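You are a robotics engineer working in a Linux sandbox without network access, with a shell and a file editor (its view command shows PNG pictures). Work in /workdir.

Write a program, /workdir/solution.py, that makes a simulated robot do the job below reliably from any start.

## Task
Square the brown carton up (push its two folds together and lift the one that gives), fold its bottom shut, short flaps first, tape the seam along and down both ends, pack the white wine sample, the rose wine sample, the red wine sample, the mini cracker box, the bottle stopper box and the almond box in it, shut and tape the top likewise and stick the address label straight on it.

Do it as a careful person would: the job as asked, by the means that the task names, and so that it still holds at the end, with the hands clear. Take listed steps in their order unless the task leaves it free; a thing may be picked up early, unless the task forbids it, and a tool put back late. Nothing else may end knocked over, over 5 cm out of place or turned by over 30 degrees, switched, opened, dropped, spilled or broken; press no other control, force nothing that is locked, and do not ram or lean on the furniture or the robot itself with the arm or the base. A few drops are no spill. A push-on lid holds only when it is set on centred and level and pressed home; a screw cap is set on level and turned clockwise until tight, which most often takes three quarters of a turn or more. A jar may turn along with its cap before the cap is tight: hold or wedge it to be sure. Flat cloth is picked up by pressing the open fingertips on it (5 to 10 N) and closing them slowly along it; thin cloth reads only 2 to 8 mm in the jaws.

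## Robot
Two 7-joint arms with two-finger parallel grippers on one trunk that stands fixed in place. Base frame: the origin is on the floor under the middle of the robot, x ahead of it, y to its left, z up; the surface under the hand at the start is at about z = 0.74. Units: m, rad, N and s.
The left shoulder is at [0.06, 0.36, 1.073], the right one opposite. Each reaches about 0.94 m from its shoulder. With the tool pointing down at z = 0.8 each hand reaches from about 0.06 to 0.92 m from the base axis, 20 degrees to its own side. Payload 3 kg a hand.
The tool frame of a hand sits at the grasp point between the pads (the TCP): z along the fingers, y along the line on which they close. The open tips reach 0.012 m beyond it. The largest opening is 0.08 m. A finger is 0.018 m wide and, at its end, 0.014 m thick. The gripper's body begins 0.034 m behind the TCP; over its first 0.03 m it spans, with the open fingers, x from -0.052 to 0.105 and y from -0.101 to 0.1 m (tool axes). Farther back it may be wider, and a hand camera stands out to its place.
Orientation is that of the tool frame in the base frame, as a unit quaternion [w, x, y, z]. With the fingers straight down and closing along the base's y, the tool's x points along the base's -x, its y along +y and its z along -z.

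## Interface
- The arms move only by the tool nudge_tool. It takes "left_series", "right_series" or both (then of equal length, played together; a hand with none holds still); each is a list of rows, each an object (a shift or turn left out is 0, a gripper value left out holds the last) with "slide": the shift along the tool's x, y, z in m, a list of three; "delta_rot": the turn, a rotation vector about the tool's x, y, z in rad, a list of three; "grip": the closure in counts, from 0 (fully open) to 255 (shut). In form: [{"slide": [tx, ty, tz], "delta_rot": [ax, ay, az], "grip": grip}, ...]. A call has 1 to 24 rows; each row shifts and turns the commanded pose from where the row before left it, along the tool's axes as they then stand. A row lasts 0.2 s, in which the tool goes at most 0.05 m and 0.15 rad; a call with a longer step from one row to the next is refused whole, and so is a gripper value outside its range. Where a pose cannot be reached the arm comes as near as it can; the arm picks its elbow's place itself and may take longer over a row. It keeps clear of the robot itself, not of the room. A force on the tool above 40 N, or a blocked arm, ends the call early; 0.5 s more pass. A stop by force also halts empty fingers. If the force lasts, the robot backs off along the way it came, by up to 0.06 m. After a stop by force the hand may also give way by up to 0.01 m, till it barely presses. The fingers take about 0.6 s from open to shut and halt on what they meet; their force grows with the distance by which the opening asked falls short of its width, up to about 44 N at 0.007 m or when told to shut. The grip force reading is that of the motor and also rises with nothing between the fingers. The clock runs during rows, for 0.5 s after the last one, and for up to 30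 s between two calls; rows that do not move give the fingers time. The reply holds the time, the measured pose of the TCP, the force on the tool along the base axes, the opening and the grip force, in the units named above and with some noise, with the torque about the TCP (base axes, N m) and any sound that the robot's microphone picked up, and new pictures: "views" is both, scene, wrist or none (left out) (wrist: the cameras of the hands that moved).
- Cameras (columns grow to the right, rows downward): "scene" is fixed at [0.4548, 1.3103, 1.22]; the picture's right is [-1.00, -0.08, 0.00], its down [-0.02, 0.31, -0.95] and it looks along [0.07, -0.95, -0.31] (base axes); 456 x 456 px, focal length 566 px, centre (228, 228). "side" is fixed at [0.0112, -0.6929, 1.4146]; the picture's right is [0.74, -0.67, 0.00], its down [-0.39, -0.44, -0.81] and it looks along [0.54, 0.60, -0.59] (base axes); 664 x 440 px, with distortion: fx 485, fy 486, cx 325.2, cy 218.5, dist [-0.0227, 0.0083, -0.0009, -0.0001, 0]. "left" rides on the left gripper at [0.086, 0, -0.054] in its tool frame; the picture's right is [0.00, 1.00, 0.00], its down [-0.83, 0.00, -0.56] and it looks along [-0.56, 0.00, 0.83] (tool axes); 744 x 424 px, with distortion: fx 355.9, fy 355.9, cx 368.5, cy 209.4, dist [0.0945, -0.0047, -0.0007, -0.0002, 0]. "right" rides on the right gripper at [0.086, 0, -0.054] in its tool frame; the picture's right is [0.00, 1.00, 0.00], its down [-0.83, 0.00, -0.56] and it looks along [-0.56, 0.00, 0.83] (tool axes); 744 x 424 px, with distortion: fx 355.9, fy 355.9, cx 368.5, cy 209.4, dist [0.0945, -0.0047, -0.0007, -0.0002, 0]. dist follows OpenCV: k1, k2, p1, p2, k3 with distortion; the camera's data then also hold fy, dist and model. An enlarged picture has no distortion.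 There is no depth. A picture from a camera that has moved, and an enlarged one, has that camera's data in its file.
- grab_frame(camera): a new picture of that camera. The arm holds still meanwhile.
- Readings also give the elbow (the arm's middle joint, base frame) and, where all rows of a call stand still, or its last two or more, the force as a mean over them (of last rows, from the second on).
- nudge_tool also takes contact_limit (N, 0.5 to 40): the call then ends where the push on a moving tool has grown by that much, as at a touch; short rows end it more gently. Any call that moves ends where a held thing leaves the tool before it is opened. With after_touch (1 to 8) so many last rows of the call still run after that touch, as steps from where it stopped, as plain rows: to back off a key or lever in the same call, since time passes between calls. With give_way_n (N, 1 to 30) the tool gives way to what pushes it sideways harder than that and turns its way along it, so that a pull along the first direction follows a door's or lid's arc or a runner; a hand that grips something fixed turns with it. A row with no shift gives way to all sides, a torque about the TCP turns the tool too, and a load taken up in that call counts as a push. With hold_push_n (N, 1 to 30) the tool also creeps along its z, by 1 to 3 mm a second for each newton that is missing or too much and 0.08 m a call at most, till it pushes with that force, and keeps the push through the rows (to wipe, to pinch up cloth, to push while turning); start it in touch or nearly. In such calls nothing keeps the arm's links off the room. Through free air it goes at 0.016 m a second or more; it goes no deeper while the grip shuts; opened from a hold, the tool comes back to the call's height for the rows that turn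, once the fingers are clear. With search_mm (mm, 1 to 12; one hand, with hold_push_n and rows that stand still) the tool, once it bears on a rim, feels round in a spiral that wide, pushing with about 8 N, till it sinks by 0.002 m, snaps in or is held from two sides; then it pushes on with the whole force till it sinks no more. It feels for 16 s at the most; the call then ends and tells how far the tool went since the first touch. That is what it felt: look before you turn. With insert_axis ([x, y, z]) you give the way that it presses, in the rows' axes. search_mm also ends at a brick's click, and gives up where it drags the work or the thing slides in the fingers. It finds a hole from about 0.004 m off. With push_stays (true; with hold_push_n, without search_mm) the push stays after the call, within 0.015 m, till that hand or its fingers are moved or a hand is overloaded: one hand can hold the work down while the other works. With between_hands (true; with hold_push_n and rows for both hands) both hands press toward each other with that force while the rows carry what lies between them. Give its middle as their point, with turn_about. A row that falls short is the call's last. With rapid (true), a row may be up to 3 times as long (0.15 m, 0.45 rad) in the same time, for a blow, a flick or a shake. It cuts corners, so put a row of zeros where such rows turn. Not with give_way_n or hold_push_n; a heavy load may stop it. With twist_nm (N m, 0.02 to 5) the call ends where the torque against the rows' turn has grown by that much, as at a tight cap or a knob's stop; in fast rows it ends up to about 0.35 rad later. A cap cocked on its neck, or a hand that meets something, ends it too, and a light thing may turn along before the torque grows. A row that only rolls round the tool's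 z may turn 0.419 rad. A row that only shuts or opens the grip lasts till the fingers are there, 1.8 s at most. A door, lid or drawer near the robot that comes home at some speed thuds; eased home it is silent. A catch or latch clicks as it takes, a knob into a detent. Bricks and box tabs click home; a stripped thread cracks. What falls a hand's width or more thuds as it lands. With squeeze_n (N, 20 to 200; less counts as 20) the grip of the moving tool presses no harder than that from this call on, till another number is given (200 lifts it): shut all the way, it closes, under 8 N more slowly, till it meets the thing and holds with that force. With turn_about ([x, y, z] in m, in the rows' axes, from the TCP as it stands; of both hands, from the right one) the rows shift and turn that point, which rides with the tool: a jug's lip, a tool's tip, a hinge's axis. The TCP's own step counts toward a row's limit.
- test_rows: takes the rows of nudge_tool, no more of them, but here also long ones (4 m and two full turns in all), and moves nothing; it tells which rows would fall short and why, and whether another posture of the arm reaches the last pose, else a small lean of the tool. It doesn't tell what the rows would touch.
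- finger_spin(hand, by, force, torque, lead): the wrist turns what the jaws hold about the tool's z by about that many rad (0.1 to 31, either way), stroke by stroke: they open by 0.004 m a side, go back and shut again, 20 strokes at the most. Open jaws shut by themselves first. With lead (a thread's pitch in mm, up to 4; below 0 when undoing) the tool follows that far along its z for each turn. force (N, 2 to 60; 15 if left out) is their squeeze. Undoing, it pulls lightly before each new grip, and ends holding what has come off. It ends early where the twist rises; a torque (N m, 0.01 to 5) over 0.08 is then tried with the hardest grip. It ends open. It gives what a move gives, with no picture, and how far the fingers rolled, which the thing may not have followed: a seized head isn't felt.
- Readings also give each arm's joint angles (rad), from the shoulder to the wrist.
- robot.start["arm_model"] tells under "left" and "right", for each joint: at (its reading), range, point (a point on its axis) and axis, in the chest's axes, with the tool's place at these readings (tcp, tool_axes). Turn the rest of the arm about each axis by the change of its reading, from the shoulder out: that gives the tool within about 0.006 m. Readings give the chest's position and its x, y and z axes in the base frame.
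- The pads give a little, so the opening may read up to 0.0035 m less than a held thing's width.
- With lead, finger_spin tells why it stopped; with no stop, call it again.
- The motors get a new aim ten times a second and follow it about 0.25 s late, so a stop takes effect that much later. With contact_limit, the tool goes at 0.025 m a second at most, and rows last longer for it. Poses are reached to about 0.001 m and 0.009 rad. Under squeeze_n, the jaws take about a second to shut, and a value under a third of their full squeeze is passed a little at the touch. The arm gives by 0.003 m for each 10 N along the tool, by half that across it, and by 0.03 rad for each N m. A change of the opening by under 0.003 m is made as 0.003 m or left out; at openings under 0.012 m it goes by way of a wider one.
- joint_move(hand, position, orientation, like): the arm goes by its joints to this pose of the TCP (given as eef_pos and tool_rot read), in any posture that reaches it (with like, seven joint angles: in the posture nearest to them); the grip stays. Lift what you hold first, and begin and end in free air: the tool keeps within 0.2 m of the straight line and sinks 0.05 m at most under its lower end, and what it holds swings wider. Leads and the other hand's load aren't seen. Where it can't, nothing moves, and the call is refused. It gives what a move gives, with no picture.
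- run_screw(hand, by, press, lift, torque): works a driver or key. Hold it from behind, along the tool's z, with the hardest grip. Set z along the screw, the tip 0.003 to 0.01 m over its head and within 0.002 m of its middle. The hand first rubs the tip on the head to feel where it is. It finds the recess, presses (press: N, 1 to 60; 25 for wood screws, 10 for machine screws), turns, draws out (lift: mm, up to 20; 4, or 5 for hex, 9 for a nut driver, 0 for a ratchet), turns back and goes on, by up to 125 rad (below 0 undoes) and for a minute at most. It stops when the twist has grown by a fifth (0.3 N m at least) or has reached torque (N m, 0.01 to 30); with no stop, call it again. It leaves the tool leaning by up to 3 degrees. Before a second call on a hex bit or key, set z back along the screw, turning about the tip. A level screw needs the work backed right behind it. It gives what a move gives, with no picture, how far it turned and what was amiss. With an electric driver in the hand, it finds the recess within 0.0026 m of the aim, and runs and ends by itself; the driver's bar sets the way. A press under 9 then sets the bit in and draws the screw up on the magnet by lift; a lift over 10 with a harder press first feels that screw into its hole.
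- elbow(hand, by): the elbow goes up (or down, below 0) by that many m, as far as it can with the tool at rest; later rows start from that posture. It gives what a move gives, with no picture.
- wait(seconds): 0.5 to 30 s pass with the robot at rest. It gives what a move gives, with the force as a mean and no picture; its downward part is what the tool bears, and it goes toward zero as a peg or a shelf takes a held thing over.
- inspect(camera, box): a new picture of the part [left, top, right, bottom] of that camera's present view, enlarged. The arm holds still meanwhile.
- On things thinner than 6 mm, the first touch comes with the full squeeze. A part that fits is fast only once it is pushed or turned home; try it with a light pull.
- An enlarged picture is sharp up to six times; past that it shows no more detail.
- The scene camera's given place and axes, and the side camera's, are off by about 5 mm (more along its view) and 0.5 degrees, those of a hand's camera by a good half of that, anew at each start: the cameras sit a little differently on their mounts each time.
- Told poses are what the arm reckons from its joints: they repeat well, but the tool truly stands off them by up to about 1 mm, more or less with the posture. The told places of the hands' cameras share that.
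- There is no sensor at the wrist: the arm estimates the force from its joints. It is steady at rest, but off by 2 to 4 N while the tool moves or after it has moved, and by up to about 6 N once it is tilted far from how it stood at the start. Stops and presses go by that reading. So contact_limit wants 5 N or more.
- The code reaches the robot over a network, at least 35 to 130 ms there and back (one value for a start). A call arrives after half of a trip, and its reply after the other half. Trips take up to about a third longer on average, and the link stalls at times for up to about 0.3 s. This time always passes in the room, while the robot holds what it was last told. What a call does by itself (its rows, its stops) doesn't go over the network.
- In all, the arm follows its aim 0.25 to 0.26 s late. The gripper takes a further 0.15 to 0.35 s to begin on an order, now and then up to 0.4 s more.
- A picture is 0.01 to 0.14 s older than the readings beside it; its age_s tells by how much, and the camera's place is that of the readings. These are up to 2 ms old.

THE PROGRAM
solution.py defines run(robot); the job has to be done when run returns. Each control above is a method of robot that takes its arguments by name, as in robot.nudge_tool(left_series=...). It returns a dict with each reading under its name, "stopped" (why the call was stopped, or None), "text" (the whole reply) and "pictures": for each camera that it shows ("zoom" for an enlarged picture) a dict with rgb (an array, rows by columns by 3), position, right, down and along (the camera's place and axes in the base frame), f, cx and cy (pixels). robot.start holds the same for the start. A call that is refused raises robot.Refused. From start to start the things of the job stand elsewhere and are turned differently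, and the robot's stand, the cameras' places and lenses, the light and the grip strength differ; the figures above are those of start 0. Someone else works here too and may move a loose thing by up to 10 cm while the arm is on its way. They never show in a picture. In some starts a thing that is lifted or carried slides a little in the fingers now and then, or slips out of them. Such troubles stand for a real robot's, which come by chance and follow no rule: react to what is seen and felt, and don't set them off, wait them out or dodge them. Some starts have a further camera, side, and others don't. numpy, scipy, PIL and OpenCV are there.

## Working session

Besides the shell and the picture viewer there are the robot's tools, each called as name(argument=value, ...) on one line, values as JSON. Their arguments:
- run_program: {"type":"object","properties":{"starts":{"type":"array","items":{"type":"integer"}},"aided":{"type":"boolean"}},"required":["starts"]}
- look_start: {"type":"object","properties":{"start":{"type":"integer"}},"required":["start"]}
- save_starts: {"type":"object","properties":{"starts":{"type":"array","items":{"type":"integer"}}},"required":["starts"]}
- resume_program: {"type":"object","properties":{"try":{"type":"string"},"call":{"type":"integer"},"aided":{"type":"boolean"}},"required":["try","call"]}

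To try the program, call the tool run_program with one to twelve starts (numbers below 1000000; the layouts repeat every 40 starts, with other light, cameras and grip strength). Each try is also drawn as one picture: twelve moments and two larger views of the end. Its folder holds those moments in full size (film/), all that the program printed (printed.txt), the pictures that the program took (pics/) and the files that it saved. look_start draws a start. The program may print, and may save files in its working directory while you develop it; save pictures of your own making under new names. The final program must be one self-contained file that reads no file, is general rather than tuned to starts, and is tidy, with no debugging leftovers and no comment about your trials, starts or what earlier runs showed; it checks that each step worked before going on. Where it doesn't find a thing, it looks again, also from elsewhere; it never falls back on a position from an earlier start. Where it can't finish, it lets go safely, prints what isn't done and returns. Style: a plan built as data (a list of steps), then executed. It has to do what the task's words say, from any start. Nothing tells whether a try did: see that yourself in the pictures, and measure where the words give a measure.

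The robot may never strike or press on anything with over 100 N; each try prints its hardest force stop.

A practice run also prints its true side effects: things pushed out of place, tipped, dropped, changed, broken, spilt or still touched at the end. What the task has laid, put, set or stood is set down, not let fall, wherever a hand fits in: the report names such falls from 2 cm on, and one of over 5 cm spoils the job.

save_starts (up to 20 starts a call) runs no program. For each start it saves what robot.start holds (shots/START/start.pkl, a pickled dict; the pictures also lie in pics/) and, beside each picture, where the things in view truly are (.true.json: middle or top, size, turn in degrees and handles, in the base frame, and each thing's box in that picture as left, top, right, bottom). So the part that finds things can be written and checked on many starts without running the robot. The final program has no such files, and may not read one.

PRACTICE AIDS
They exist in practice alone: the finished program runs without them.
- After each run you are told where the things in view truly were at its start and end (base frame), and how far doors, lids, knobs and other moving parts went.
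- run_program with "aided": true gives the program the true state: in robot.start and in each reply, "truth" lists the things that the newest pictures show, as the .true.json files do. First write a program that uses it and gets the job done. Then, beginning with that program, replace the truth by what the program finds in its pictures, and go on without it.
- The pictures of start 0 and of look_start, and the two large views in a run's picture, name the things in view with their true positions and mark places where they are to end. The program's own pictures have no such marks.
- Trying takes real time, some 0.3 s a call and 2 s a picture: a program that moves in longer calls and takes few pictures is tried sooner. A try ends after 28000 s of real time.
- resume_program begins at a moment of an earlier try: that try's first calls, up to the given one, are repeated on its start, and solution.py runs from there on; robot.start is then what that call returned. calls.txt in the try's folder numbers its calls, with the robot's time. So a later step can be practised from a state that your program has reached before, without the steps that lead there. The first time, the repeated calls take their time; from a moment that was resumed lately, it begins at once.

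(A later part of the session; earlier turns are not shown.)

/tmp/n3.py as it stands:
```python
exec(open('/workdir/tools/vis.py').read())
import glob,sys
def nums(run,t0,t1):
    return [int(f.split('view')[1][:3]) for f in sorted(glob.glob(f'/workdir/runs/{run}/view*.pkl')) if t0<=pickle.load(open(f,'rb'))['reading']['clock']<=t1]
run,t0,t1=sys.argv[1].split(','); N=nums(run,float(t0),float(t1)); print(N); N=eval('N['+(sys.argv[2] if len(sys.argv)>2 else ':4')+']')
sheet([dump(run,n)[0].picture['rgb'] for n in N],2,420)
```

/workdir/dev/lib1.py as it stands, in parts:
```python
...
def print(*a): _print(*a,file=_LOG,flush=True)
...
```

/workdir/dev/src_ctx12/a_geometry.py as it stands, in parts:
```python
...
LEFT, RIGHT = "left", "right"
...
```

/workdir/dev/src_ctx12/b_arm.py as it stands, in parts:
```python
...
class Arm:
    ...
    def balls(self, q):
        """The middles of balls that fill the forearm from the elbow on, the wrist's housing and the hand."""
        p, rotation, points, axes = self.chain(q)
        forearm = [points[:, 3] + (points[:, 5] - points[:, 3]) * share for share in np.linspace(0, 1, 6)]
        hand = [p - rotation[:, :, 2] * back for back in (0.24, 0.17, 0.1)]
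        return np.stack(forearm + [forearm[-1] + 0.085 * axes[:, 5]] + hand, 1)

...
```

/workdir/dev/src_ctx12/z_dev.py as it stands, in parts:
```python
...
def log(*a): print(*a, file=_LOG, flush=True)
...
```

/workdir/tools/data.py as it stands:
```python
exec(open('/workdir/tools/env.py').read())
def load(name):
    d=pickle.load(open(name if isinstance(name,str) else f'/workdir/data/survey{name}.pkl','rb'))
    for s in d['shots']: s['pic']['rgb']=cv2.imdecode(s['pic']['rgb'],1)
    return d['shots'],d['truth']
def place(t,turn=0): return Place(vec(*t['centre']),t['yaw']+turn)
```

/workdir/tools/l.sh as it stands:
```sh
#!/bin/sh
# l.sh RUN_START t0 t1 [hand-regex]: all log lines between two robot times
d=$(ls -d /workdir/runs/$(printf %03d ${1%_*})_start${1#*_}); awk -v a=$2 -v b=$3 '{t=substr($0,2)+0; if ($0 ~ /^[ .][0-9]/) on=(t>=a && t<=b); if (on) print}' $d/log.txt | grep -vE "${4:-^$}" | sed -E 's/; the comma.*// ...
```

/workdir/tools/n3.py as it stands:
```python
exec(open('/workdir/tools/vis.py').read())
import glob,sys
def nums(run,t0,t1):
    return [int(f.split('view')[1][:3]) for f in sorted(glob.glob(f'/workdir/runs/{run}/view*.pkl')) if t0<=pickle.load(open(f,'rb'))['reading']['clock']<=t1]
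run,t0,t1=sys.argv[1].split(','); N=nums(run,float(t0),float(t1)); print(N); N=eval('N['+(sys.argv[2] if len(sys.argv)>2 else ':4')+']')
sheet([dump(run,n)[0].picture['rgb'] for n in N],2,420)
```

```bash
cd /workdir && python3 - <<'P'
import glob,re
import numpy as np
for d in sorted(glob.glob('runs/082_start*')+glob.glob('runs/090_start*')):
    L=open(d+'/log.txt').read().split('\n')
    on=False; out=[]; go=False
    for i,l in enumerate(L):
        if l.startswith('== '): on=l.startswith('== square')
        if on:
            if 'CMP carton' in l: c=re.sub(' +',' ',l.split(']',1)[1])
            m=re.match(r'[ .][\d.]+ ([rl]) \[ *([-\d.]+) +([-\d.]+) +([-\d.]+) *\] e \[(.*?)\] [\d.]+ F \[(.*?)\]',l)
            if m and 'as mu' in l: go=True; out.append('|'+c)
            elif m and go:
                F=np.array(m[6].split(),float); z=float(m[4])
                if m[1]=='r': out.append('%.0f'%np.hypot(*F[:2])); go=z<0.8
                if m[1]=='l': lz='Lz%.3f F%.0f,%.0f'%(z,np.hypot(*F[:2]),F[2])
                if not go: out.append(lz)
            if 'CMP tube' in l: out.append('>'+l.split()[-1])
            if l.startswith('TROUBLE'): out.append('!')
    print(d[5:].replace('start',''),' '.join(out))
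P
sh tools/l.sh 90_16 211 260 | grep -v "^\.[0-9]" | head -20
```

```text
082_1 | -90 err [ 32 125] 3.7  10 13 17 20 15 Lz0.754 F12,0 >86
082_10 | -72 err [ 1 -1] 0.6  9 11 15 16 10 Lz0.754 F12,3 >85
082_11 | -101 err [-1 -2] -0.0  8 11 13 16 14 Lz0.753 F14,-2 >85
082_13 | -91 err [-1 -3] -0.5  8 11 15 19 12 Lz0.753 F14,-2 >86
082_14 | -77 err [ 1 -1] -0.0  10 13 17 20 14 Lz0.754 F14,0 >84
082_2 | -99 err [ 1 -3] 0.3  9 12 16 18 12 Lz0.754 F14,-2 >84
082_43 | -80 err [ 0 -2] -0.1  12 15 19 21 12 Lz0.754 F13,0 >85
082_5 | -80 err [ 2 -2] -0.1  9 12 15 18 12 Lz0.754 F12,0 >86
082_6 | -92 err [ 0 -7] 0.0  5 6 7 8 17 Lz0.763 F12,9 ! >2 | -91 err [ 0 -9] -0.7  8 9 9 10 21 Lz0.763 F14,11 ! >2 | -90 err [ 0 -9] -0.2  7 7 8 9 20 Lz0.763 F12,10 >2 ! >2 | -89 err [-2 -3] -0.4  11 15 18 21 14 Lz0.754 F14,-1 >84
082_8 | -78 err [ 1 -1] 0.2  9 12 16 19 12 Lz0.754 F14,0 >86
090_0 | -71 err [ 1 -2] -0.1  9 12 14 17 10 Lz0.753 F15,-3 >86
090_1 | -99 err [ 93 105] -5.3  9 12 15 18 14 Lz0.754 F11,-2 >86
090_16 | -71 err [ 3 -4] 0.3  9 14 16 21 4 Lz0.755 F18,2 ! >2 | -70 err [ 2 -3] -0.3  9 13 16 19 10 Lz0.754 F14,1 >87
090_17 | -90 err [ 1 -3] 0.3  7 10 13 16 12 Lz0.754 F15,0 >86
090_18 | -89 err [ 0 -2] -0.0  8 12 16 18 13 Lz0.754 F15,-1 >86
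090_19 | -72 err [ 1 -3] -0.6  10 12 16 20 13 Lz0.754 F12,0 >85
090_20 | -92 err [-1 -1] 0.5  10 12 15 19 14 Lz0.754 F12,-1 >86
090_3 | -80 err [ 0 -1] -0.1  8 11 14 17 12 Lz0.754 F11,0 >87
090_43 | -80 err [ 1 -1] 0.7  12 15 18 20 12 Lz0.753 F13,0 >85
090_8 | -78 err [ 1 -1] 0.0  10 12 16 19 12 Lz0.753 F15,4 >85
 211.0 r [0.641 -0.133 0.833] e [4 -8 -3] 0.01 F [2 -3 0] w0.048 row 9 (right hand): passed its limit 
TROUBLE stopped in row 9 (right hand): passed its limit at 40 N (the readings are from after the @square_up:1467 squeeze_folds:1443 move:324
 218.1 r [0.42 -0.46 1.14] jm [-0.26 -0.58 -0.01 2.46 -0.01 1.27 -0.26] 
 222.2 l [0.42 0.461 1.14 ] jm [-0.25 -0.58 -0.02 2.46 -0.01 1.27 -0.26] 
 225.2 l [0.58 0.308 1.12 ] jm [0.03 -0.11 -0.01 2.08 0.28 1.18 -1.67] 
 228.4 r [0.58 -0.233 1.121] jm [0.14 -0.1 0.02 2.07 0.29 1.14 -1.53] 
 carton [0.6016 -0.0285 -71.328 3.3049] 332 0.95 [0. 0.]
 CMP tube [0.602 -0.028] -71 err [-1 2] -0.3 angle 2
. find carton 0.87 1.00 150 [0.5764 0.0479 108.555 ]
 CMP carton [0.576 0.048] -71 err [2 -2] -0.4 
 239.0 l [0.577 0.164 0.764] e [1 1 6] 0.00 F [-4 3 12] w0.000 
 239.0 r [0.577 -0.067 0.766] e [1 0 8] 0.01 F [-4 -3 20] w0.000 
 240.2 l [0.579 0.158 0.764] e [2 3 6] 0.01 F [-1 8 11] w0.000 
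 240.2 r [0.584 -0.073 0.766] e [1 2 8] 0.01 F [-3 2 19] w0.000 
 244.2 l [0.577 0.317 1.119] jm [-0.02 -0.12 0.02 2.09 0.29 1.19 -1.69] 
 245.5 r [0.576 -0.223 1.12 ] jm [0.12 -0.1 0.06 2.08 0.29 1.13 -1.51] 
. find carton 0.87 0.95 149 [0.5798 0.0397 109.6508]
 CMP carton [0.58 0.04] -70 err [2 -3] -0.3 
 250.2 r [0.655 -0.17 1.035] jm [-0.01 0.28 0.37 1.82 -0.22 1.08 -1.46] 
 251.7 l [0.505 0.247 1.034] jm [0.03 -0.26 0.18 2.47 0.22 0.87 -1.16] 
```

```bash
cd /workdir && sh tools/l.sh 90_16 847 872 | head -24; grep -l "was blocked" runs/0[7-9]*/log.txt; grep -h "TROUBLE.*blocked" runs/0[7-9]*/log.txt | sed -E 's/row [0-9]+//; s/; the comm.*@/ @/; s/:[0-9]+//g' | sort | uniq -c
```

```text
 847.1 l [0.42 0.461 1.14 ] jm [-0.26 -0.58 -0.01 2.45 -0.01 1.27 -0.26] 
 850.1 r [0.554 -0.082 1.12 ] jm [0.27 -0.04 0.18 2.02 0.28 1.06 -1.26] 
 bottle stopper box left 1 0.005 0 0 0.011
.850.9 l [0.42 0.46 1.14] e [1 0 0] 0.00 F [1 0 -1] w0.054 
 853.5 l [0.541 0.346 1.06 ] jm [0.07 -0.18 -0.04 2.31 -0.01 1.01 -1.54] 
.854.7 l [0.54 0.345 0.932] e [-1 -1 0] 0.00 F [1 1 0] w0.054 
.856.0 l [0.541 0.346 0.818] e [0 0 -1] 0.01 F [0 0 0] w0.054 
. find bottle stopper box 0.47 0.54 282 [0.5406 0.3504 89.7207]
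. find bottle stopper box 0.48 0.58 331 [0.5425 0.3727 2.1365]
. unmoved 0.53 219 0.022
 859.5 r [0.42 -0.461 1.14 ] jm [-0.27 -0.58 -0. 2.45 -0. 1.27 -0.27] 
.861.5 l [0.539 0.346 1.06 ] e [-1 0 0] 0.00 F [0 -1 0] w0.054 
.862.7 l [0.539 0.346 1.06 ] e [0 0 0] 0.01 F [0 0 0] w0.080 
 867.7 l [0.53 0.251 1.13 ] jm [0.01 -0.25 0.13 2.2 0.26 1.19 1.5 ] 
.868.5 l [0.531 0.251 1.13 ] e [1 0 0] 0.01 F [0 2 -1] w0.080 
.871.4 l [0.44 0.353 1.13 ] e [-1 0 0] 0.01 F [0 -1 -1] w0.080 
runs/072_start9/log.txt
runs/082_start8/log.txt
runs/090_start16/log.txt
      5 TROUBLE stopped in  (left hand): the arm was blocked (arm near the robot's body) @pack take move follow
      1 TROUBLE stopped in  (left hand): the arm was blocked (forearm on something outside) @pack take move follow
```

```bash
cd /workdir && sh tools/l.sh 90_16 872 905 | head -24; python3 tools/n3.py 090_start16,829,858 "0:4"; python3 - <<'P'
exec(open('/workdir/tools/vis.py').read())
arm=ARM[LEFT]
import glob
for f in sorted(glob.glob('/workdir/runs/090_start16/view*_pack4_l.pkl')):
    r=pickle.load(open(f,'rb'))['reading']; q=np.array(r['left_joint angles'])
    if r['left_eef_pos'][2]<0.85: print(r['clock'],q.round(2),arm.balls(q[None])[0,4:7].round(3).tolist())
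P
```

```text
.874.5 l [0.544 0.45 1.13 ] e [1 -1 1] 0.01 F [1 0 0] w0.080 
.877.6 l [0.642 0.359 1.13 ] e [1 1 1] 0.01 F [1 1 0] w0.080 
. find bottle stopper box 0.58 0.62 224 [0.5416 0.3512 89.4686]
. find bottle stopper box 0.35 0.36 186 [0.5459 0.3533 17.5483]
 CMP bottle stopper box [0.542 0.351] 89 err [2 -1] -0.5 
.879.9 l [0.641 0.359 1.131] e [0 0 0] 0.00 F [1 1 1] w0.054 
 882.8 l [0.542 0.346 1.06 ] jm [0.1 -0.18 -0.07 2.3 -0.01 1.02 -1.54] 
.884.0 l [0.542 0.346 0.932] e [0 0 0] 0.00 F [0 0 0] w0.054 
.887.4 l [0.542 0.346 0.799] e [1 0 0] 0.01 F [0 0 1] w0.054 
 889.5 l [0.544 0.346 0.774] e [3 -1 4] 0.01 F [1 1 0] w0.054 
 891.0 l [0.545 0.345 0.774] e [4 -1 5] 0.01 F [0 0 0] w0.031 row 1 (left hand): the arm was blocked (forearm on somethin
 893.1 r [0.555 -0.081 1.12 ] jm [0.26 -0.03 0.18 2.01 0.28 1.07 -1.27] 
 carton [0.5499 0.1897 0.6355 0.0163 0.9357 3.9702 -0.4667 4.975 ] 160 0.96 [0. 0.]
 CMP box [0.55 0.19] 1 err [0 2] 0.1 l-1 r0 f-0 b1 w90 z0.843
.898.8 l [0.55 0.18 0.978] e [1 0 -1] 0.01 F [0 0 -1] w0.031 
.900.6 l [0.55 0.165 0.98 ] e [-1 1 0] 0.01 F [0 0 -2] w0.031 
.903.2 l [0.551 0.164 0.88 ] e [0 0 0] 0.01 F [1 1 0] w0.031 
[77, 78, 79, 80]
831.8 [-0.01  0.31  0.04  2.44 -0.02  0.39 -1.42] [[0.414, 0.352, 1.09], [0.458, 0.35, 1.025], [0.462, 0.435, 1.025]]
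856.0 [ 0.06  0.3  -0.02  2.45  0.03  0.4  -1.56] [[0.41, 0.348, 1.091], [0.455, 0.347, 1.026], [0.455, 0.432, 1.026]]
```

View /workdir/view/a.png

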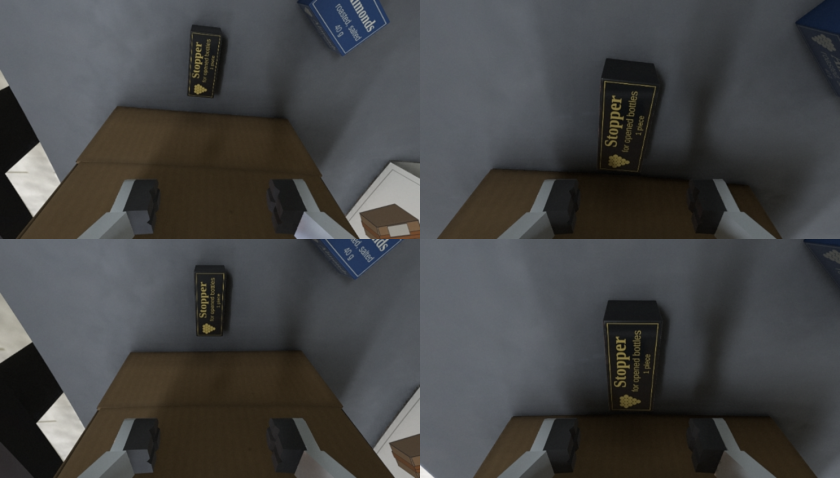

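```bash
cd /workdir && wc -l src/*.py && ls runs | tail -15 && cat src/x_plan.py src/y_run.py src/z_dev.py
```

```text
   125 src/a_geometry.py
    84 src/b_arm.py
   156 src/c_rig.py
   249 src/d_things.py
   189 src/e_views.py
   303 src/f_eyes.py
   210 src/g_carry.py
   184 src/h_square.py
   105 src/i_flaps.py
   246 src/j_tape.py
   154 src/k_pack.py
   113 src/l_label.py
   125 src/m_layout.py
   113 src/x_plan.py
    10 src/y_run.py
   116 src/z_dev.py
  2482 total
086_start43
087_start43
088_start43
089_start43
090_start0
090_start1
090_start16
090_start17
090_start18
090_start19
090_start20
090_start3
090_start43
090_start8
091_start1


# ---------------------------------------------------------------- the plan

class Job:
    """The robot and what is known of the work so far."""

    def __init__(self, robot):
        self.rig = Rig(robot)
        self.eyes = Eyes(self.rig)
        self.flat = self.spot = self.tube = self.gun_home = self.held = self.pinch = None
        self.squeezed = self.on_end = self.rolled = False
        self.creased, self.dragged = set(), []

    @property
    def box(self):
        return self.eyes.places["carton"]

    def crowding(self, balls):
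        """What it costs to take up some room: little for an item in the way, more for the gun, most for what must stay."""
        weights = {"leaflet": 3, "label": 3, GUN: 0.3, "table": 0, "carton": 0}
        return sum(weight * (gap < 0.008) * (1 + 10 * (0.008 - gap)) for name, place in self.eyes.places.items()
                   if (weight := weights.get(name, 0.015)) for gap in [room(balls, [place])])


def look_round(job):
    missing = job.eyes.learn(job.eyes.survey())
    for name, place in job.eyes.places.items(): compare(name, place, 0.003)  # dev
    for name in missing:
        job.eyes.locate(name)
    job.gun_home = job.eyes.places[GUN]


def put_back(job):
    """Sets down what a hand holds where it was taken; if the arm sticks on the way, it goes round by its joints."""
    rig, (name, hold) = job.rig, job.held
    try:
        if rig.aim[hold.hand][1][2, 0] > 0.5:
            carry(job, ready_pose(job.spot))
        put_at(job, job.eyes.places[name])
    except Trouble:
        if rig.holds(hold.hand):
            rig.rise(hold.hand, FREE)
            rig.swing(hold.hand, *hold.way(job.eyes.places[name]))
        raise


def clear_hands(job):
    """Takes the hands off the work and rests them. What they hold is put back, what they lost is looked for."""
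    rig, (name, hold) = job.rig, job.held or (None, None)
    empty = [hand for hand in HANDS if not (hold and hand == hold.hand and rig.holds(hand))]
    lost = hold and hold.hand in empty
    if lost:
        job.eyes.places[name] = replace(job.eyes.places[name], middle=at_height(rig.pose(hold.hand)[0], TABLE))
    with suppress(Trouble):
        rig.follow({hand: [moved(rig.pose(hand), -0.03 * rig.pose(hand)[1][:, 2])] for hand in empty}, pace=0.01)
    for hand in sorted(empty, key=lambda hand: -rig.pose(hand)[0][2]):
        with suppress(Trouble):
            rig.rise(hand, FREE)
        rig.swing(hand, REST[hand])
    if lost:
        with suppress(Unseen):
            job.eyes.locate(name)
        job.held = None
    elif hold:
        put_back(job)
        rig.rest(*HANDS)


@dataclass(frozen=True)
class Step:
    """A step of the plan. Each looks at the state of the work first and checks its result, so it can be tried again."""
    name: str
    action: object
    arguments: tuple = ()
    attempts: int = 4
    needed: bool = True


PLAN = [
    Step("look round", look_round),
    Step("make room", make_room, attempts=7),
    Step("square the carton up", square_up, attempts=6),
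    Step("stand the carton bottom up", stand_up),
    Step("fold the bottom shut", fold_flaps),
    Step("tape the bottom", tape_seam, (box_work,), attempts=10),
    Step("lay the tape gun aside", put_gun_away, (box_work,), attempts=6),
    Step("turn the box over", turn_over, attempts=2),
    *(Step(f"pack the {item.name}", pack, (item,)) for item in ITEMS),
    Step("fold the top shut", fold_flaps),
    Step("tape the top", tape_seam, (label_work,), attempts=10),
    Step("put the tape gun back", put_gun_away, (label_work,), needed=False),
    Step("stick the label on", stick_label),
    Step("press the label down", press_label, attempts=2),
    Step("take the hands clear", clear_hands),
]


def carry_out(job, step):
    """Tells whether a step worked within its attempts."""
    mishaps = Trouble, job.rig.robot.Refused
    for _ in range(step.attempts):
        try:
            if job.held:
                clear_hands(job)
            step.action(job, *step.arguments)
            return True
        except mishaps as mishap:
            print(f"{step.name}: {mishap}")
            trouble(job)  # dev
            with suppress(*mishaps):
                clear_hands(job)
    return False


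def run(robot):
    job, undone = Job(robot), list(PLAN)
    for step in PLAN:
        if carry_out(job, step):
            undone.remove(step)
        elif step.needed:
            break
    print("Not done: " + "; ".join(step.name for step in undone) if undone else "The parcel is packed, taped and labelled.")

import sys, pickle, base64, traceback, time
np.set_printoptions(precision=4, suppress=True, linewidth=200)
_LOG = open('log.txt', 'w'); TRUTH = {}; ROBOT = None
def log(*a): print(*a, file=_LOG, flush=True)
def note(r):
    tr = r.get('truth'); new = {}
    if tr:
        for t in (tr['things'] if isinstance(tr, dict) else tr): new[t['name']] = t
    TRUTH.update(new); return new
def peek(cam, show=True):
    new = note(ROBOT.grab_frame(camera=cam)); c = new.get('brown carton', {})
    if show: log('   PEEK', cam, c.get('centre'), c.get('yaw'), c.get('tilt'), ' '.join('%s=%.0f' % (''.join(w[0] for w in n.split()[2:]), t['now']) for n, t in sorted(new.items()) if 'now' in t and abs(t['now']) > 0.6 and 'left wall' not in n and 'back wall' not in n))
def zoom(cam, P, half):
    c = CAMS[cam] if cam in CAMS else ROBOT.grab_frame(camera=cam)['pictures'][cam]
    if cam in ('scene', 'side'): CAMS[cam] = c
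    d = np.asarray(P) - c['position']; z = d @ c['along']
    u = c['cx'] + c['f'] * (d @ c['right']) / z; v = c['cy'] + c['f'] * (d @ c['down']) / z; h = half * c['f'] / z
    H, W = c['rgb'].shape[:2]
    note(ROBOT.inspect(camera=cam, box=[int(max(0, u - h * W / H)), int(max(0, v - h)), int(min(W, u + h * W / H)), int(min(H, v + h))]))
CAMS = {}
_call = Rig.call
def _logged(self, control, **a):
    aim = dict(self.aim); s = _call(self, control, **a); r = self.reading
    heard = [x for x in r['text'].split('\n') if 'heard' in x]
    for h in HANDS:
        if h + '_series' in a or a.get('hand') == h or np.linalg.norm(self.force(h)) > 7:
            p, R = self.pose(h); e = apart((p, R), aim[h])[1]; F = self.force(h); jm = control == 'joint_move' and a['hand'] == h
            loud = jm or s or heard or np.linalg.norm(F) > 7 or e > 0.025 or np.linalg.norm(p - aim[h][0]) > 0.004
            log('%s%.1f' % (' ' if loud else '.', r['clock']), h[0], np.round(p, 3), *(('jm', np.round(self.joints(h), 2)) if jm else ('e', np.round((p - aim[h][0]) * 1000).astype(int), '%.2f' % e, 'F', np.round(F).astype(int), 'w%.3f' % self.width(h), np.round(self.joints(h), 2) if e > 0.05 else '')), (s or '')[:70].replace('stopped in ', ''), *[x[:60] for x in heard])
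    return s
Rig.call = _logged
_N = [0]; STEP = ['']
def keep(eyes, hand, r):
    new = note(r); pic = dict(r['pictures'][hand]); pic['rgb'] = cv2.imencode('.png', pic['rgb'])[1]; _N[0] += 1
    pickle.dump(dict(hand=hand, tag=STEP[0], pic=pic, truth=dict(TRUTH), cams=_pack(eyes.cameras), places=_pack(eyes.places), reading={k: v for k, v in eyes.rig.reading.items() if k.startswith(('left', 'right', 'clock'))}), open('view%03d_%s_%s.pkl' % (_N[0], STEP[0], hand[0]), 'wb'))
def compare(name, place, least=0):
    try:
        per = 180; extra = ''
        if name == 'box':
            end = 'bottom' if place.middle[2] > 0.88 else 'top'
            P = [vec(*TRUTH['brown carton %s %s flap' % (s, end)]['pivot']) for s in ('front', 'back')]
            t = Place((P[0] + P[1]) / 2, bearing(TRUTH['brown carton front %s flap' % end]['axis']))
            extra = ' '.join('%s%.0f' % (s[0], TRUTH['brown carton %s %s flap' % (s, end)]['now']) for s in ('left', 'right', 'front', 'back')) + ' w%.0f z%.3f' % (TRUTH['brown carton right wall']['now'], t.middle[2])
        else:
            q = TRUTH[{'carton': 'brown carton', 'tube': 'brown carton', GUN: 'red tape gun', 'label': 'address label', 'leaflet': 'carton leaflet'}.get(name, name)]
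            t = Place(vec(*q['centre']), q['yaw']); extra = ('tilt %d' % q['tilt'] if q['tilt'] else '') + (' shape%d' % SHAPES[name].index(place.shape) if place.shape in SHAPES.get(name, [0])[1:] else '')
            if name == 'carton': t.middle = t.at(0.085); per = 360
            if name == 'tube': a = TRUTH['brown carton right wall']['now']; t.middle = t.at(0.17 * cos(a)); extra = 'angle %.0f' % a
            if name == 'leaflet': t.middle = t.at(0, -0.092)
            if name in ('label', 'leaflet'): t.yaw += 90
        d = (place.middle - t.middle)[:2]
        if np.linalg.norm(d) >= least: log('    CMP', name, np.round(place.middle[:2], 3), '%.0f' % place.yaw, 'err', np.round(d * 1000).astype(int), '%.1f' % wrap(place.yaw - t.yaw, per), extra)
    except KeyError: pass
def packed(item):
    box = JOB.box; out = []
    for i in ITEMS[:ITEMS.index(item) + 1]:
        if t := TRUTH.get(i.name): c = box.inner(vec(*t['centre'])); out.append('%s %d,%d,%d y%d t%d' % (i.name[:3], c[0] * 1000, c[1] * 1000, t['centre'][2] * 1000 - 740, wrap(t['yaw'] - box.yaw - 90, 180), t['tilt']))
    log('    IN', ' | '.join(out))
def true_seat(p, R):
    t = TRUTH.get('red tape gun')
    return np.round((R.T @ (vec(*t['centre']) - p) - IN_HAND @ (vec(0, 0, .029) - GRIP)) * 1000) if t else ''
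def tape_pictures(box):
    if ZOOMS:
        zoom('scene', box.at(0, 0, -0.02), 0.17)
def label_report(box):
    if t := TRUTH.get('address label'): log('    LABEL', np.round(box.inner(vec(*t['centre'])) * 1000), 'yaw %.1f tilt %s' % (wrap(t['yaw'] + 90 - box.yaw, 180), t['tilt']))
_suppress = suppress
class suppress(_suppress):
    def __exit__(self, t, e, tb):
        if e: log('SUPPRESSED', str(e)[:90], ' '.join(f.name for f in traceback.extract_tb(tb)))
        return super().__exit__(t, e, tb)
ZOOMS = True; _T = [0]
def trouble(job):
    log('TROUBLE %s @%s' % (str(sys.exc_info()[1])[:110], ' '.join(f.name + ':%d' % f.lineno for f in traceback.extract_tb(sys.exc_info()[2])[1:])))
    _T[0] += 1; _save(job, 't%d' % _T[0])
    if _T[0] > 11: raise KeyboardInterrupt
def _pack(o):
    if isinstance(o, Place): return {'__place': (o.middle, o.yaw, next(((n, i) for n, L in SHAPES.items() for i, s in enumerate(L) if s is o.shape), o.shape and 'box'))}
    if isinstance(o, Camera): return {'__cam': (o.error, o.table)}
    if isinstance(o, tuple) and len(o) == 2 and isinstance(o[1], Hold): return {'__held': (o[0], vars(o[1]))}
    if isinstance(o, dict): return {k: _pack(v) for k, v in o.items()}
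    return o
def _unpack(o):
    if not isinstance(o, dict): return o
    if '__cam' in o: return Camera(*o['__cam'])
    if '__held' in o: h = Hold(**o['__held'][1]); return o['__held'][0], GUN_HOLD if h == GUN_HOLD else h
    if '__seat' in o: return None
    if '__place' in o:
        m, y, s = o['__place']; return box_at(m, y, m[2]) if s == 'box' else Place(m, y, s and SHAPES[s[0]][s[1]])
    return {k: _unpack(v) for k, v in o.items()}
def _save(job, name):
    pickle.dump({'job': _pack({k: v for k, v in vars(job).items() if k not in ('rig', 'eyes')}), 'eyes': _pack({k: v for k, v in vars(job.eyes).items() if k != 'rig'}), 'aim': job.rig.aim, 'truth': TRUTH, 'clock': ROBOT.wait(seconds=0.5)['clock']}, open('state_%s.pkl' % name, 'wb'))
NAMES = 'look room square stand fold tape gun flip pack0 pack1 pack2 pack3 pack4 pack5 fold2 tape2 gun2 label press clear'.split()
def run(robot):
    global ROBOT, JOB
    ROBOT = robot; note(robot.start); JOB = job = Job(robot); first = 0; assert len(NAMES) == len(PLAN)
    CAMS.update({k: v for k, v in robot.start.get('pictures', {}).items() if k in ('scene', 'side')})
    if STATE:
        st = pickle.loads(base64.b64decode(STATE)); first = NAMES.index(FIRST)
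        vars(job).update(_unpack(st['job'])); vars(job.eyes).update(_unpack(st['eyes'])); job.rig.aim = {h: st['aim'][h] if apart(st['aim'][h], job.rig.pose(h))[0] < 0.012 else job.rig.pose(h) for h in HANDS}; TRUTH.update(st['truth'])
        job.gun_home = job.gun_home or job.eyes.places.get(GUN)
        with suppress(Exception): CAMS['side'] = ROBOT.grab_frame(camera='side')['pictures']['side']
    try:
        if EXP:
            job.rig.aim = {h: job.rig.pose(h) for h in HANDS}
            if not exp(job): return
        if STATE and AFTER_TROUBLE: clear_hands(job)
        for name, step in list(zip(NAMES, PLAN))[first:]:
            _save(job, name); STEP[0] = name
            if name == LAST: break
            log('==', name, '%.0f' % job.rig.reading['clock'], time.strftime('%H:%M'))
            if not carry_out(job, step) and step.needed: log('GAVE UP'); break
        else: _save(job, 'end'); log('DONE')
    except KeyboardInterrupt: log('TOO MANY')
    except Exception: log('CRASH', traceback.format_exc()[-700:])
```

```bash
cd /workdir && cat src/g_carry.py
```

```text
# ---------------------------------------------------------------- taking things and setting them down

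@dataclass(frozen=True)
class Hold:
    """How a hand takes a thing across its width: at which end the camera is, how far off its grip, how tilted."""
    hand: str
    end: int
    offset: float
    pitch: float = 0
    roll: float = 0
    margin: float = 0.011

    def pose(self, place):
        rotation = turn(place.across, self.pitch) @ turn(place.along, self.roll) @ aimed(-UP, self.end * place.along)
        deeper = 0.01 * max(abs(sin(self.pitch)), abs(sin(self.roll)))
        return place.outer(place.shape.grip - (self.end * self.offset, 0, deeper)), rotation

    @property
    def level(self):
        """The hold as it is once the pads have rolled the thing square to themselves."""
        return replace(self, roll=0)

    def opening(self, place):
        return place.shape.width + 2 * self.margin

    def way(self, place):
        """Four poses that lead from free air down to the thing."""
        pose = self.pose(place)
        return [*rising(self.hand, pose, FREE)[::-1], moved(pose, 0.05 * UP), pose]

    def twist(self, pose):
        """How far the wrist is wound from the middle of its range."""
        return wrap(bearing(pose[1][:, 0]) - bearing(pose[0] - SHOULDER[self.hand]) - 135 * SIDE[self.hand])

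    def onward(self, place, goal):
        """The poses that take the thing on to a goal, if there is one, turning the way round that the wrist can."""
        def wound(pose):
            return bearing(pose[0] - SHOULDER[self.hand]) + self.twist(pose)

        if goal is None:
            return []
        first = moved(self.pose(place), 0.045 * UP)
        if goal[1][2, 2] > -0.3:
            ahead = turn(UP, np.clip(wrap(place.yaw), -25, 25) - place.yaw) @ first[1]
            return self.onward(place, (first[0], ahead)) + [goal]
        yaw = wound(goal) - wound(first)
        unwound = goal[0], turn(UP, -yaw) @ goal[1]
        return [(p, turn(UP, share * yaw) @ rotation) for share in np.linspace(0, 1, 4)
                for p, rotation in [between(first, unwound, share)]]

    def suits(self, rig, place, others, goal=None):
        pose, balls = self.pose(place), hand_balls(self.opening(place), *self.way(place))
        return (abs(self.twist(pose)) < 150 and stretch(self.hand, wrist(pose)) > 0.335
                and (balls[:, 2] - balls[:, 3]).min() > TABLE + 0.003 and room(balls, [place]) > 0
                and room(balls, others) > (0.001 if place.shape in SHAPES[GUN] else 0.003)
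                and rig.comfort(self.hand, self.way(place) + self.onward(place, goal)) > 0.1)


GUN_HOLD = Hold(RIGHT, -1, 0, margin=0.014)
PACKING_HOLDS = [Hold(LEFT, end, 0.005, margin=margin) for margin in (0.011, 0.007) for end in (-1, 1)]
MOVING_HOLDS = sorted((Hold(hand, end, offset, pitch, roll, margin) for hand in HANDS for end in (-1, 1)
                       for offset in (0, 0.018, -0.018) for pitch in (0, 15, -15, 30, -30, 45, -45)
                       for roll in (0, 15, -15, 27, -27) for margin in (0.011, 0.007)),
                      key=lambda hold: abs(hold.pitch) + 2 * abs(hold.roll) + 600 * abs(hold.offset) - 5000 * hold.margin
                      + 200 * (hold.hand == RIGHT))
PLAIN_HOLDS = [Hold(hand, end, 0) for hand in (RIGHT, LEFT) for end in (1, -1)]
GUN_HOLDS = [GUN_HOLD, *sorted((hold for hold in MOVING_HOLDS if not hold.offset), key=lambda hold: hold.hand == LEFT)]


def first_hold(job, name, holds, goal=None):
    place, others = job.eyes.places[name], job.eyes.others(name)
    return next((hold for hold in holds if hold.suits(job.rig, place, others, goal)), None)


def approach(job, hold, place, goal):
    """Brings an open hand over a thing, in a posture from which it can carry the thing to a goal."""
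    rig, way = job.rig, hold.way(place)
    if np.linalg.norm(rig.aim[OTHER[hold.hand]][0] - way[0][0]) < 0.4:
        rig.rest(OTHER[hold.hand])
    rig.rise(hold.hand, FREE)
    rig.grip({hold.hand: hold.opening(place)})
    rig.swing(hold.hand, *way, *hold.onward(place, goal))
    rig.move(hold.hand, way[1])


def grip_lightly(rig, hand, width):
    """Closes the jaws in short strokes, each ending a little narrower, till they just bear on a frail thing."""
    rig.grip({hand: width + 0.006}, squeeze=200)
    for gap in (0.0015, 0, -0.0006, -0.0009):
        rig.grip({hand: width + gap + 0.004})
        rig.grip({hand: width + gap})
        if rig.squeeze(hand) > 1.4:
            return


def take(job, name, holds, goal):
    """Grips a thing with the first of some holds that suits, and tells which; None if it turns out that none does."""
    rig, eyes, shape = job.rig, job.eyes, job.eyes.places[name].shape
    for _ in range(5):
        seen, hold = eyes.places[name], first_hold(job, name, holds, goal)
        if not hold or (name == GUN and seen.shape is not shape):
            return None
        hand = hold.hand
        log('   ', name, *vars(hold).values())  # dev
        approach(job, hold, seen, goal)
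        view = eyes.view(hand)
        rig.move(hand, hold.way(seen)[2])
        place = eyes.locate(name, view, eyes.view(hand))
        place.yaw = seen.yaw + wrap(place.yaw - seen.yaw, place.shape.yaws.stop)
        if place.shape is not seen.shape or np.linalg.norm(place.middle - seen.middle) > 0.01 or abs(place.yaw - seen.yaw) > 10:
            continue
        if rig.aim[hand][0][2] > FREE:
            approach(job, hold, place, goal)
        *_, near, grasp = hold.way(place)
        rig.move(hand, near, moved(grasp, 0.03 * UP), pace=0.01)
        if rig.move(hand, grasp, pace=0.004, touch=8):
            continue
        if name == FRAIL:
            grip_lightly(rig, hand, place.shape.width)
        else:
            rig.grip({hand: 0}, squeeze=200 if shape is FLAT_GUN else 20)
        if name == FRAIL: log('    frail', rig.width(hand), rig.reading[hand + "_gripper_force"])  # dev
        if rig.holds(hand) and abs(rig.width(hand) - place.shape.width) < 0.008:
            job.held = name, hold
            return hold
        rig.grip({hand: hold.opening(place)})
    raise Trouble(f"the {name} was not caught")


def low_way(job, poses):
    """A way for the hand that holds something, lifted just clear of all things, so that its load cannot fall far."""
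    name, hold = job.held
    place, others = job.eyes.places[name], job.eyes.others(name)
    p, rotation = hold.pose(place)
    load = np.vstack([HAND_BALLS, finger_balls(place.shape.width), carried(place_balls(place), (-p @ rotation, rotation.T))])
    way, lifts = poses[:1] + in_steps(poses, 0.02, 0.12), []
    for pose in way:
        balls = carried(load, pose)
        least = max(0, TABLE + 0.045 - (balls[:, 2] - balls[:, 3]).min())
        lifts.append(next(lift for lift in least + np.arange(0, 1, 0.01) if room(balls + (0, 0, lift, 0), others) > 0.012))
    steps = np.abs(np.arange(len(way)) - np.arange(len(way))[:, None])
    return [moved(pose, lift * UP) for pose, lift in zip(way, (lifts - 0.05 * np.maximum(0, steps - 1)).max(1))]


def carry(job, *poses):
    """Takes what a hand holds through some poses, or over them where things are in the way."""
    hand = job.held[1].hand
    job.rig.move(hand, *low_way(job, [job.rig.aim[hand], *poses]), gently=True, pace=0.028)


def put_at(job, place):
    """Carries what a hand holds to a place, lowers it till it is felt to stand, and looks how it has come to lie."""
    rig, name, hold = job.rig, job.held[0], job.held[1].level
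    *above, _, pose = hold.way(place)
    carry(job, *hold.onward(place, rig.aim[hold.hand])[::-1])
    rig.move(hold.hand, moved(pose, 0.02 * UP), gently=True)
    rig.move(hold.hand, moved(pose, -0.003 * UP * (name != FRAIL)), pace=0.002, touch=6)
    rig.grip({hold.hand: hold.opening(place)})
    job.eyes.places[name], job.held = place, None
    rig.move(hold.hand, *above[::-1])
    job.eyes.locate(name, job.eyes.view(hold.hand))


def dragging_ways(job, name):
    """Ways for a hand's fingertips down onto a thing and on toward free room, the best first, each with its hand."""
    place, others = job.eyes.places[name], job.eyes.others(name)
    top, underside = place.outer(place.shape.top + TIP * UP), place.shape.underside
    haven = vec(0.55, job.gun_home.middle[1] if name == GUN else 0.45, TABLE)
    directions = [heading(place.yaw + angle) for angle in range(0, 360, 45)]
    shifts = [0.1 * way for way in directions[2::4]] if underside else [r * way for r in (0.1, 0.05) for way in directions]
    hands = sorted(HANDS, key=lambda hand: SIDE[hand] * (job.box.middle - top)[1])

    def merit(shift):
        stops = [replace(place, middle=place.middle + share * shift) for share in (0.3, 0.6, 0.9)]
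        gaps = [room(place_balls(stop), others) for stop in stops]
        handy = place.shape.width and not underside and any(hold.suits(job.rig, stops[-1], others) for hold in PLAIN_HOLDS)
        tried = sum(math.dist(top + shift, point) < 0.025 for point in job.dragged)
        return (gaps[-1] + 3 * np.minimum(gaps, 0).sum() - 0.6 * math.dist(top + shift, haven) + 0.08 * handy - 0.04 * tried
                + 0.4 * underside * shift @ place.across)

    for shift in sorted(shifts, key=merit, reverse=True)[:5]:
        for hand, lean, toward, camera in product(hands, (0, 20, 35, 45), directions, directions):
            first = top, leaning(toward, lean, camera)
            if (lean or toward is directions[0]) and 0.335 < stretch(hand, wrist(first)) < 0.82:
                poses = [*rising(hand, first, FREE)[::-1], moved(first, 0.09 * UP), first, moved(first, shift)]
                if (covered(poses[-1][0], job.eyes.places["table"], -0.05) and room(carried(HAND_BALLS, first), [place]) > 0
                        and room(hand_balls(0, *in_steps(poses, 0.04, 1)), others) > -0.008 and job.rig.comfort(hand, poses) > 0.1):
                    yield hand, poses


def drag_thing(job, name):
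    """Draws a thing that no hand can take toward free room. Tells whether there was a way to try that."""
    rig = job.rig
    for hand, poses in dragging_ways(job, name):
        _, over, near, first, last = poses
        log('    drag', name, hand, first[0], last[0], first[1][:, 2])  # dev
        job.dragged += first[0], last[0]
        rig.rest(OTHER[hand])
        rig.rise(hand, FREE)
        rig.grip({hand: 0})
        rig.swing(hand, *poses)
        rig.move(hand, over, near, pace=0.02)
        if rig.move(hand, (at_height(first[0], TABLE + 0.022), first[1]), pace=0.002, touch=6):
            rig.shift(hand, last[0] - first[0], pace=0.005, hold_push_n=-7 * first[1][2, 2])
        rig.shift(hand, -0.03 * first[1][:, 2])
        job.eyes.locate(name)
        return True
    return False
```

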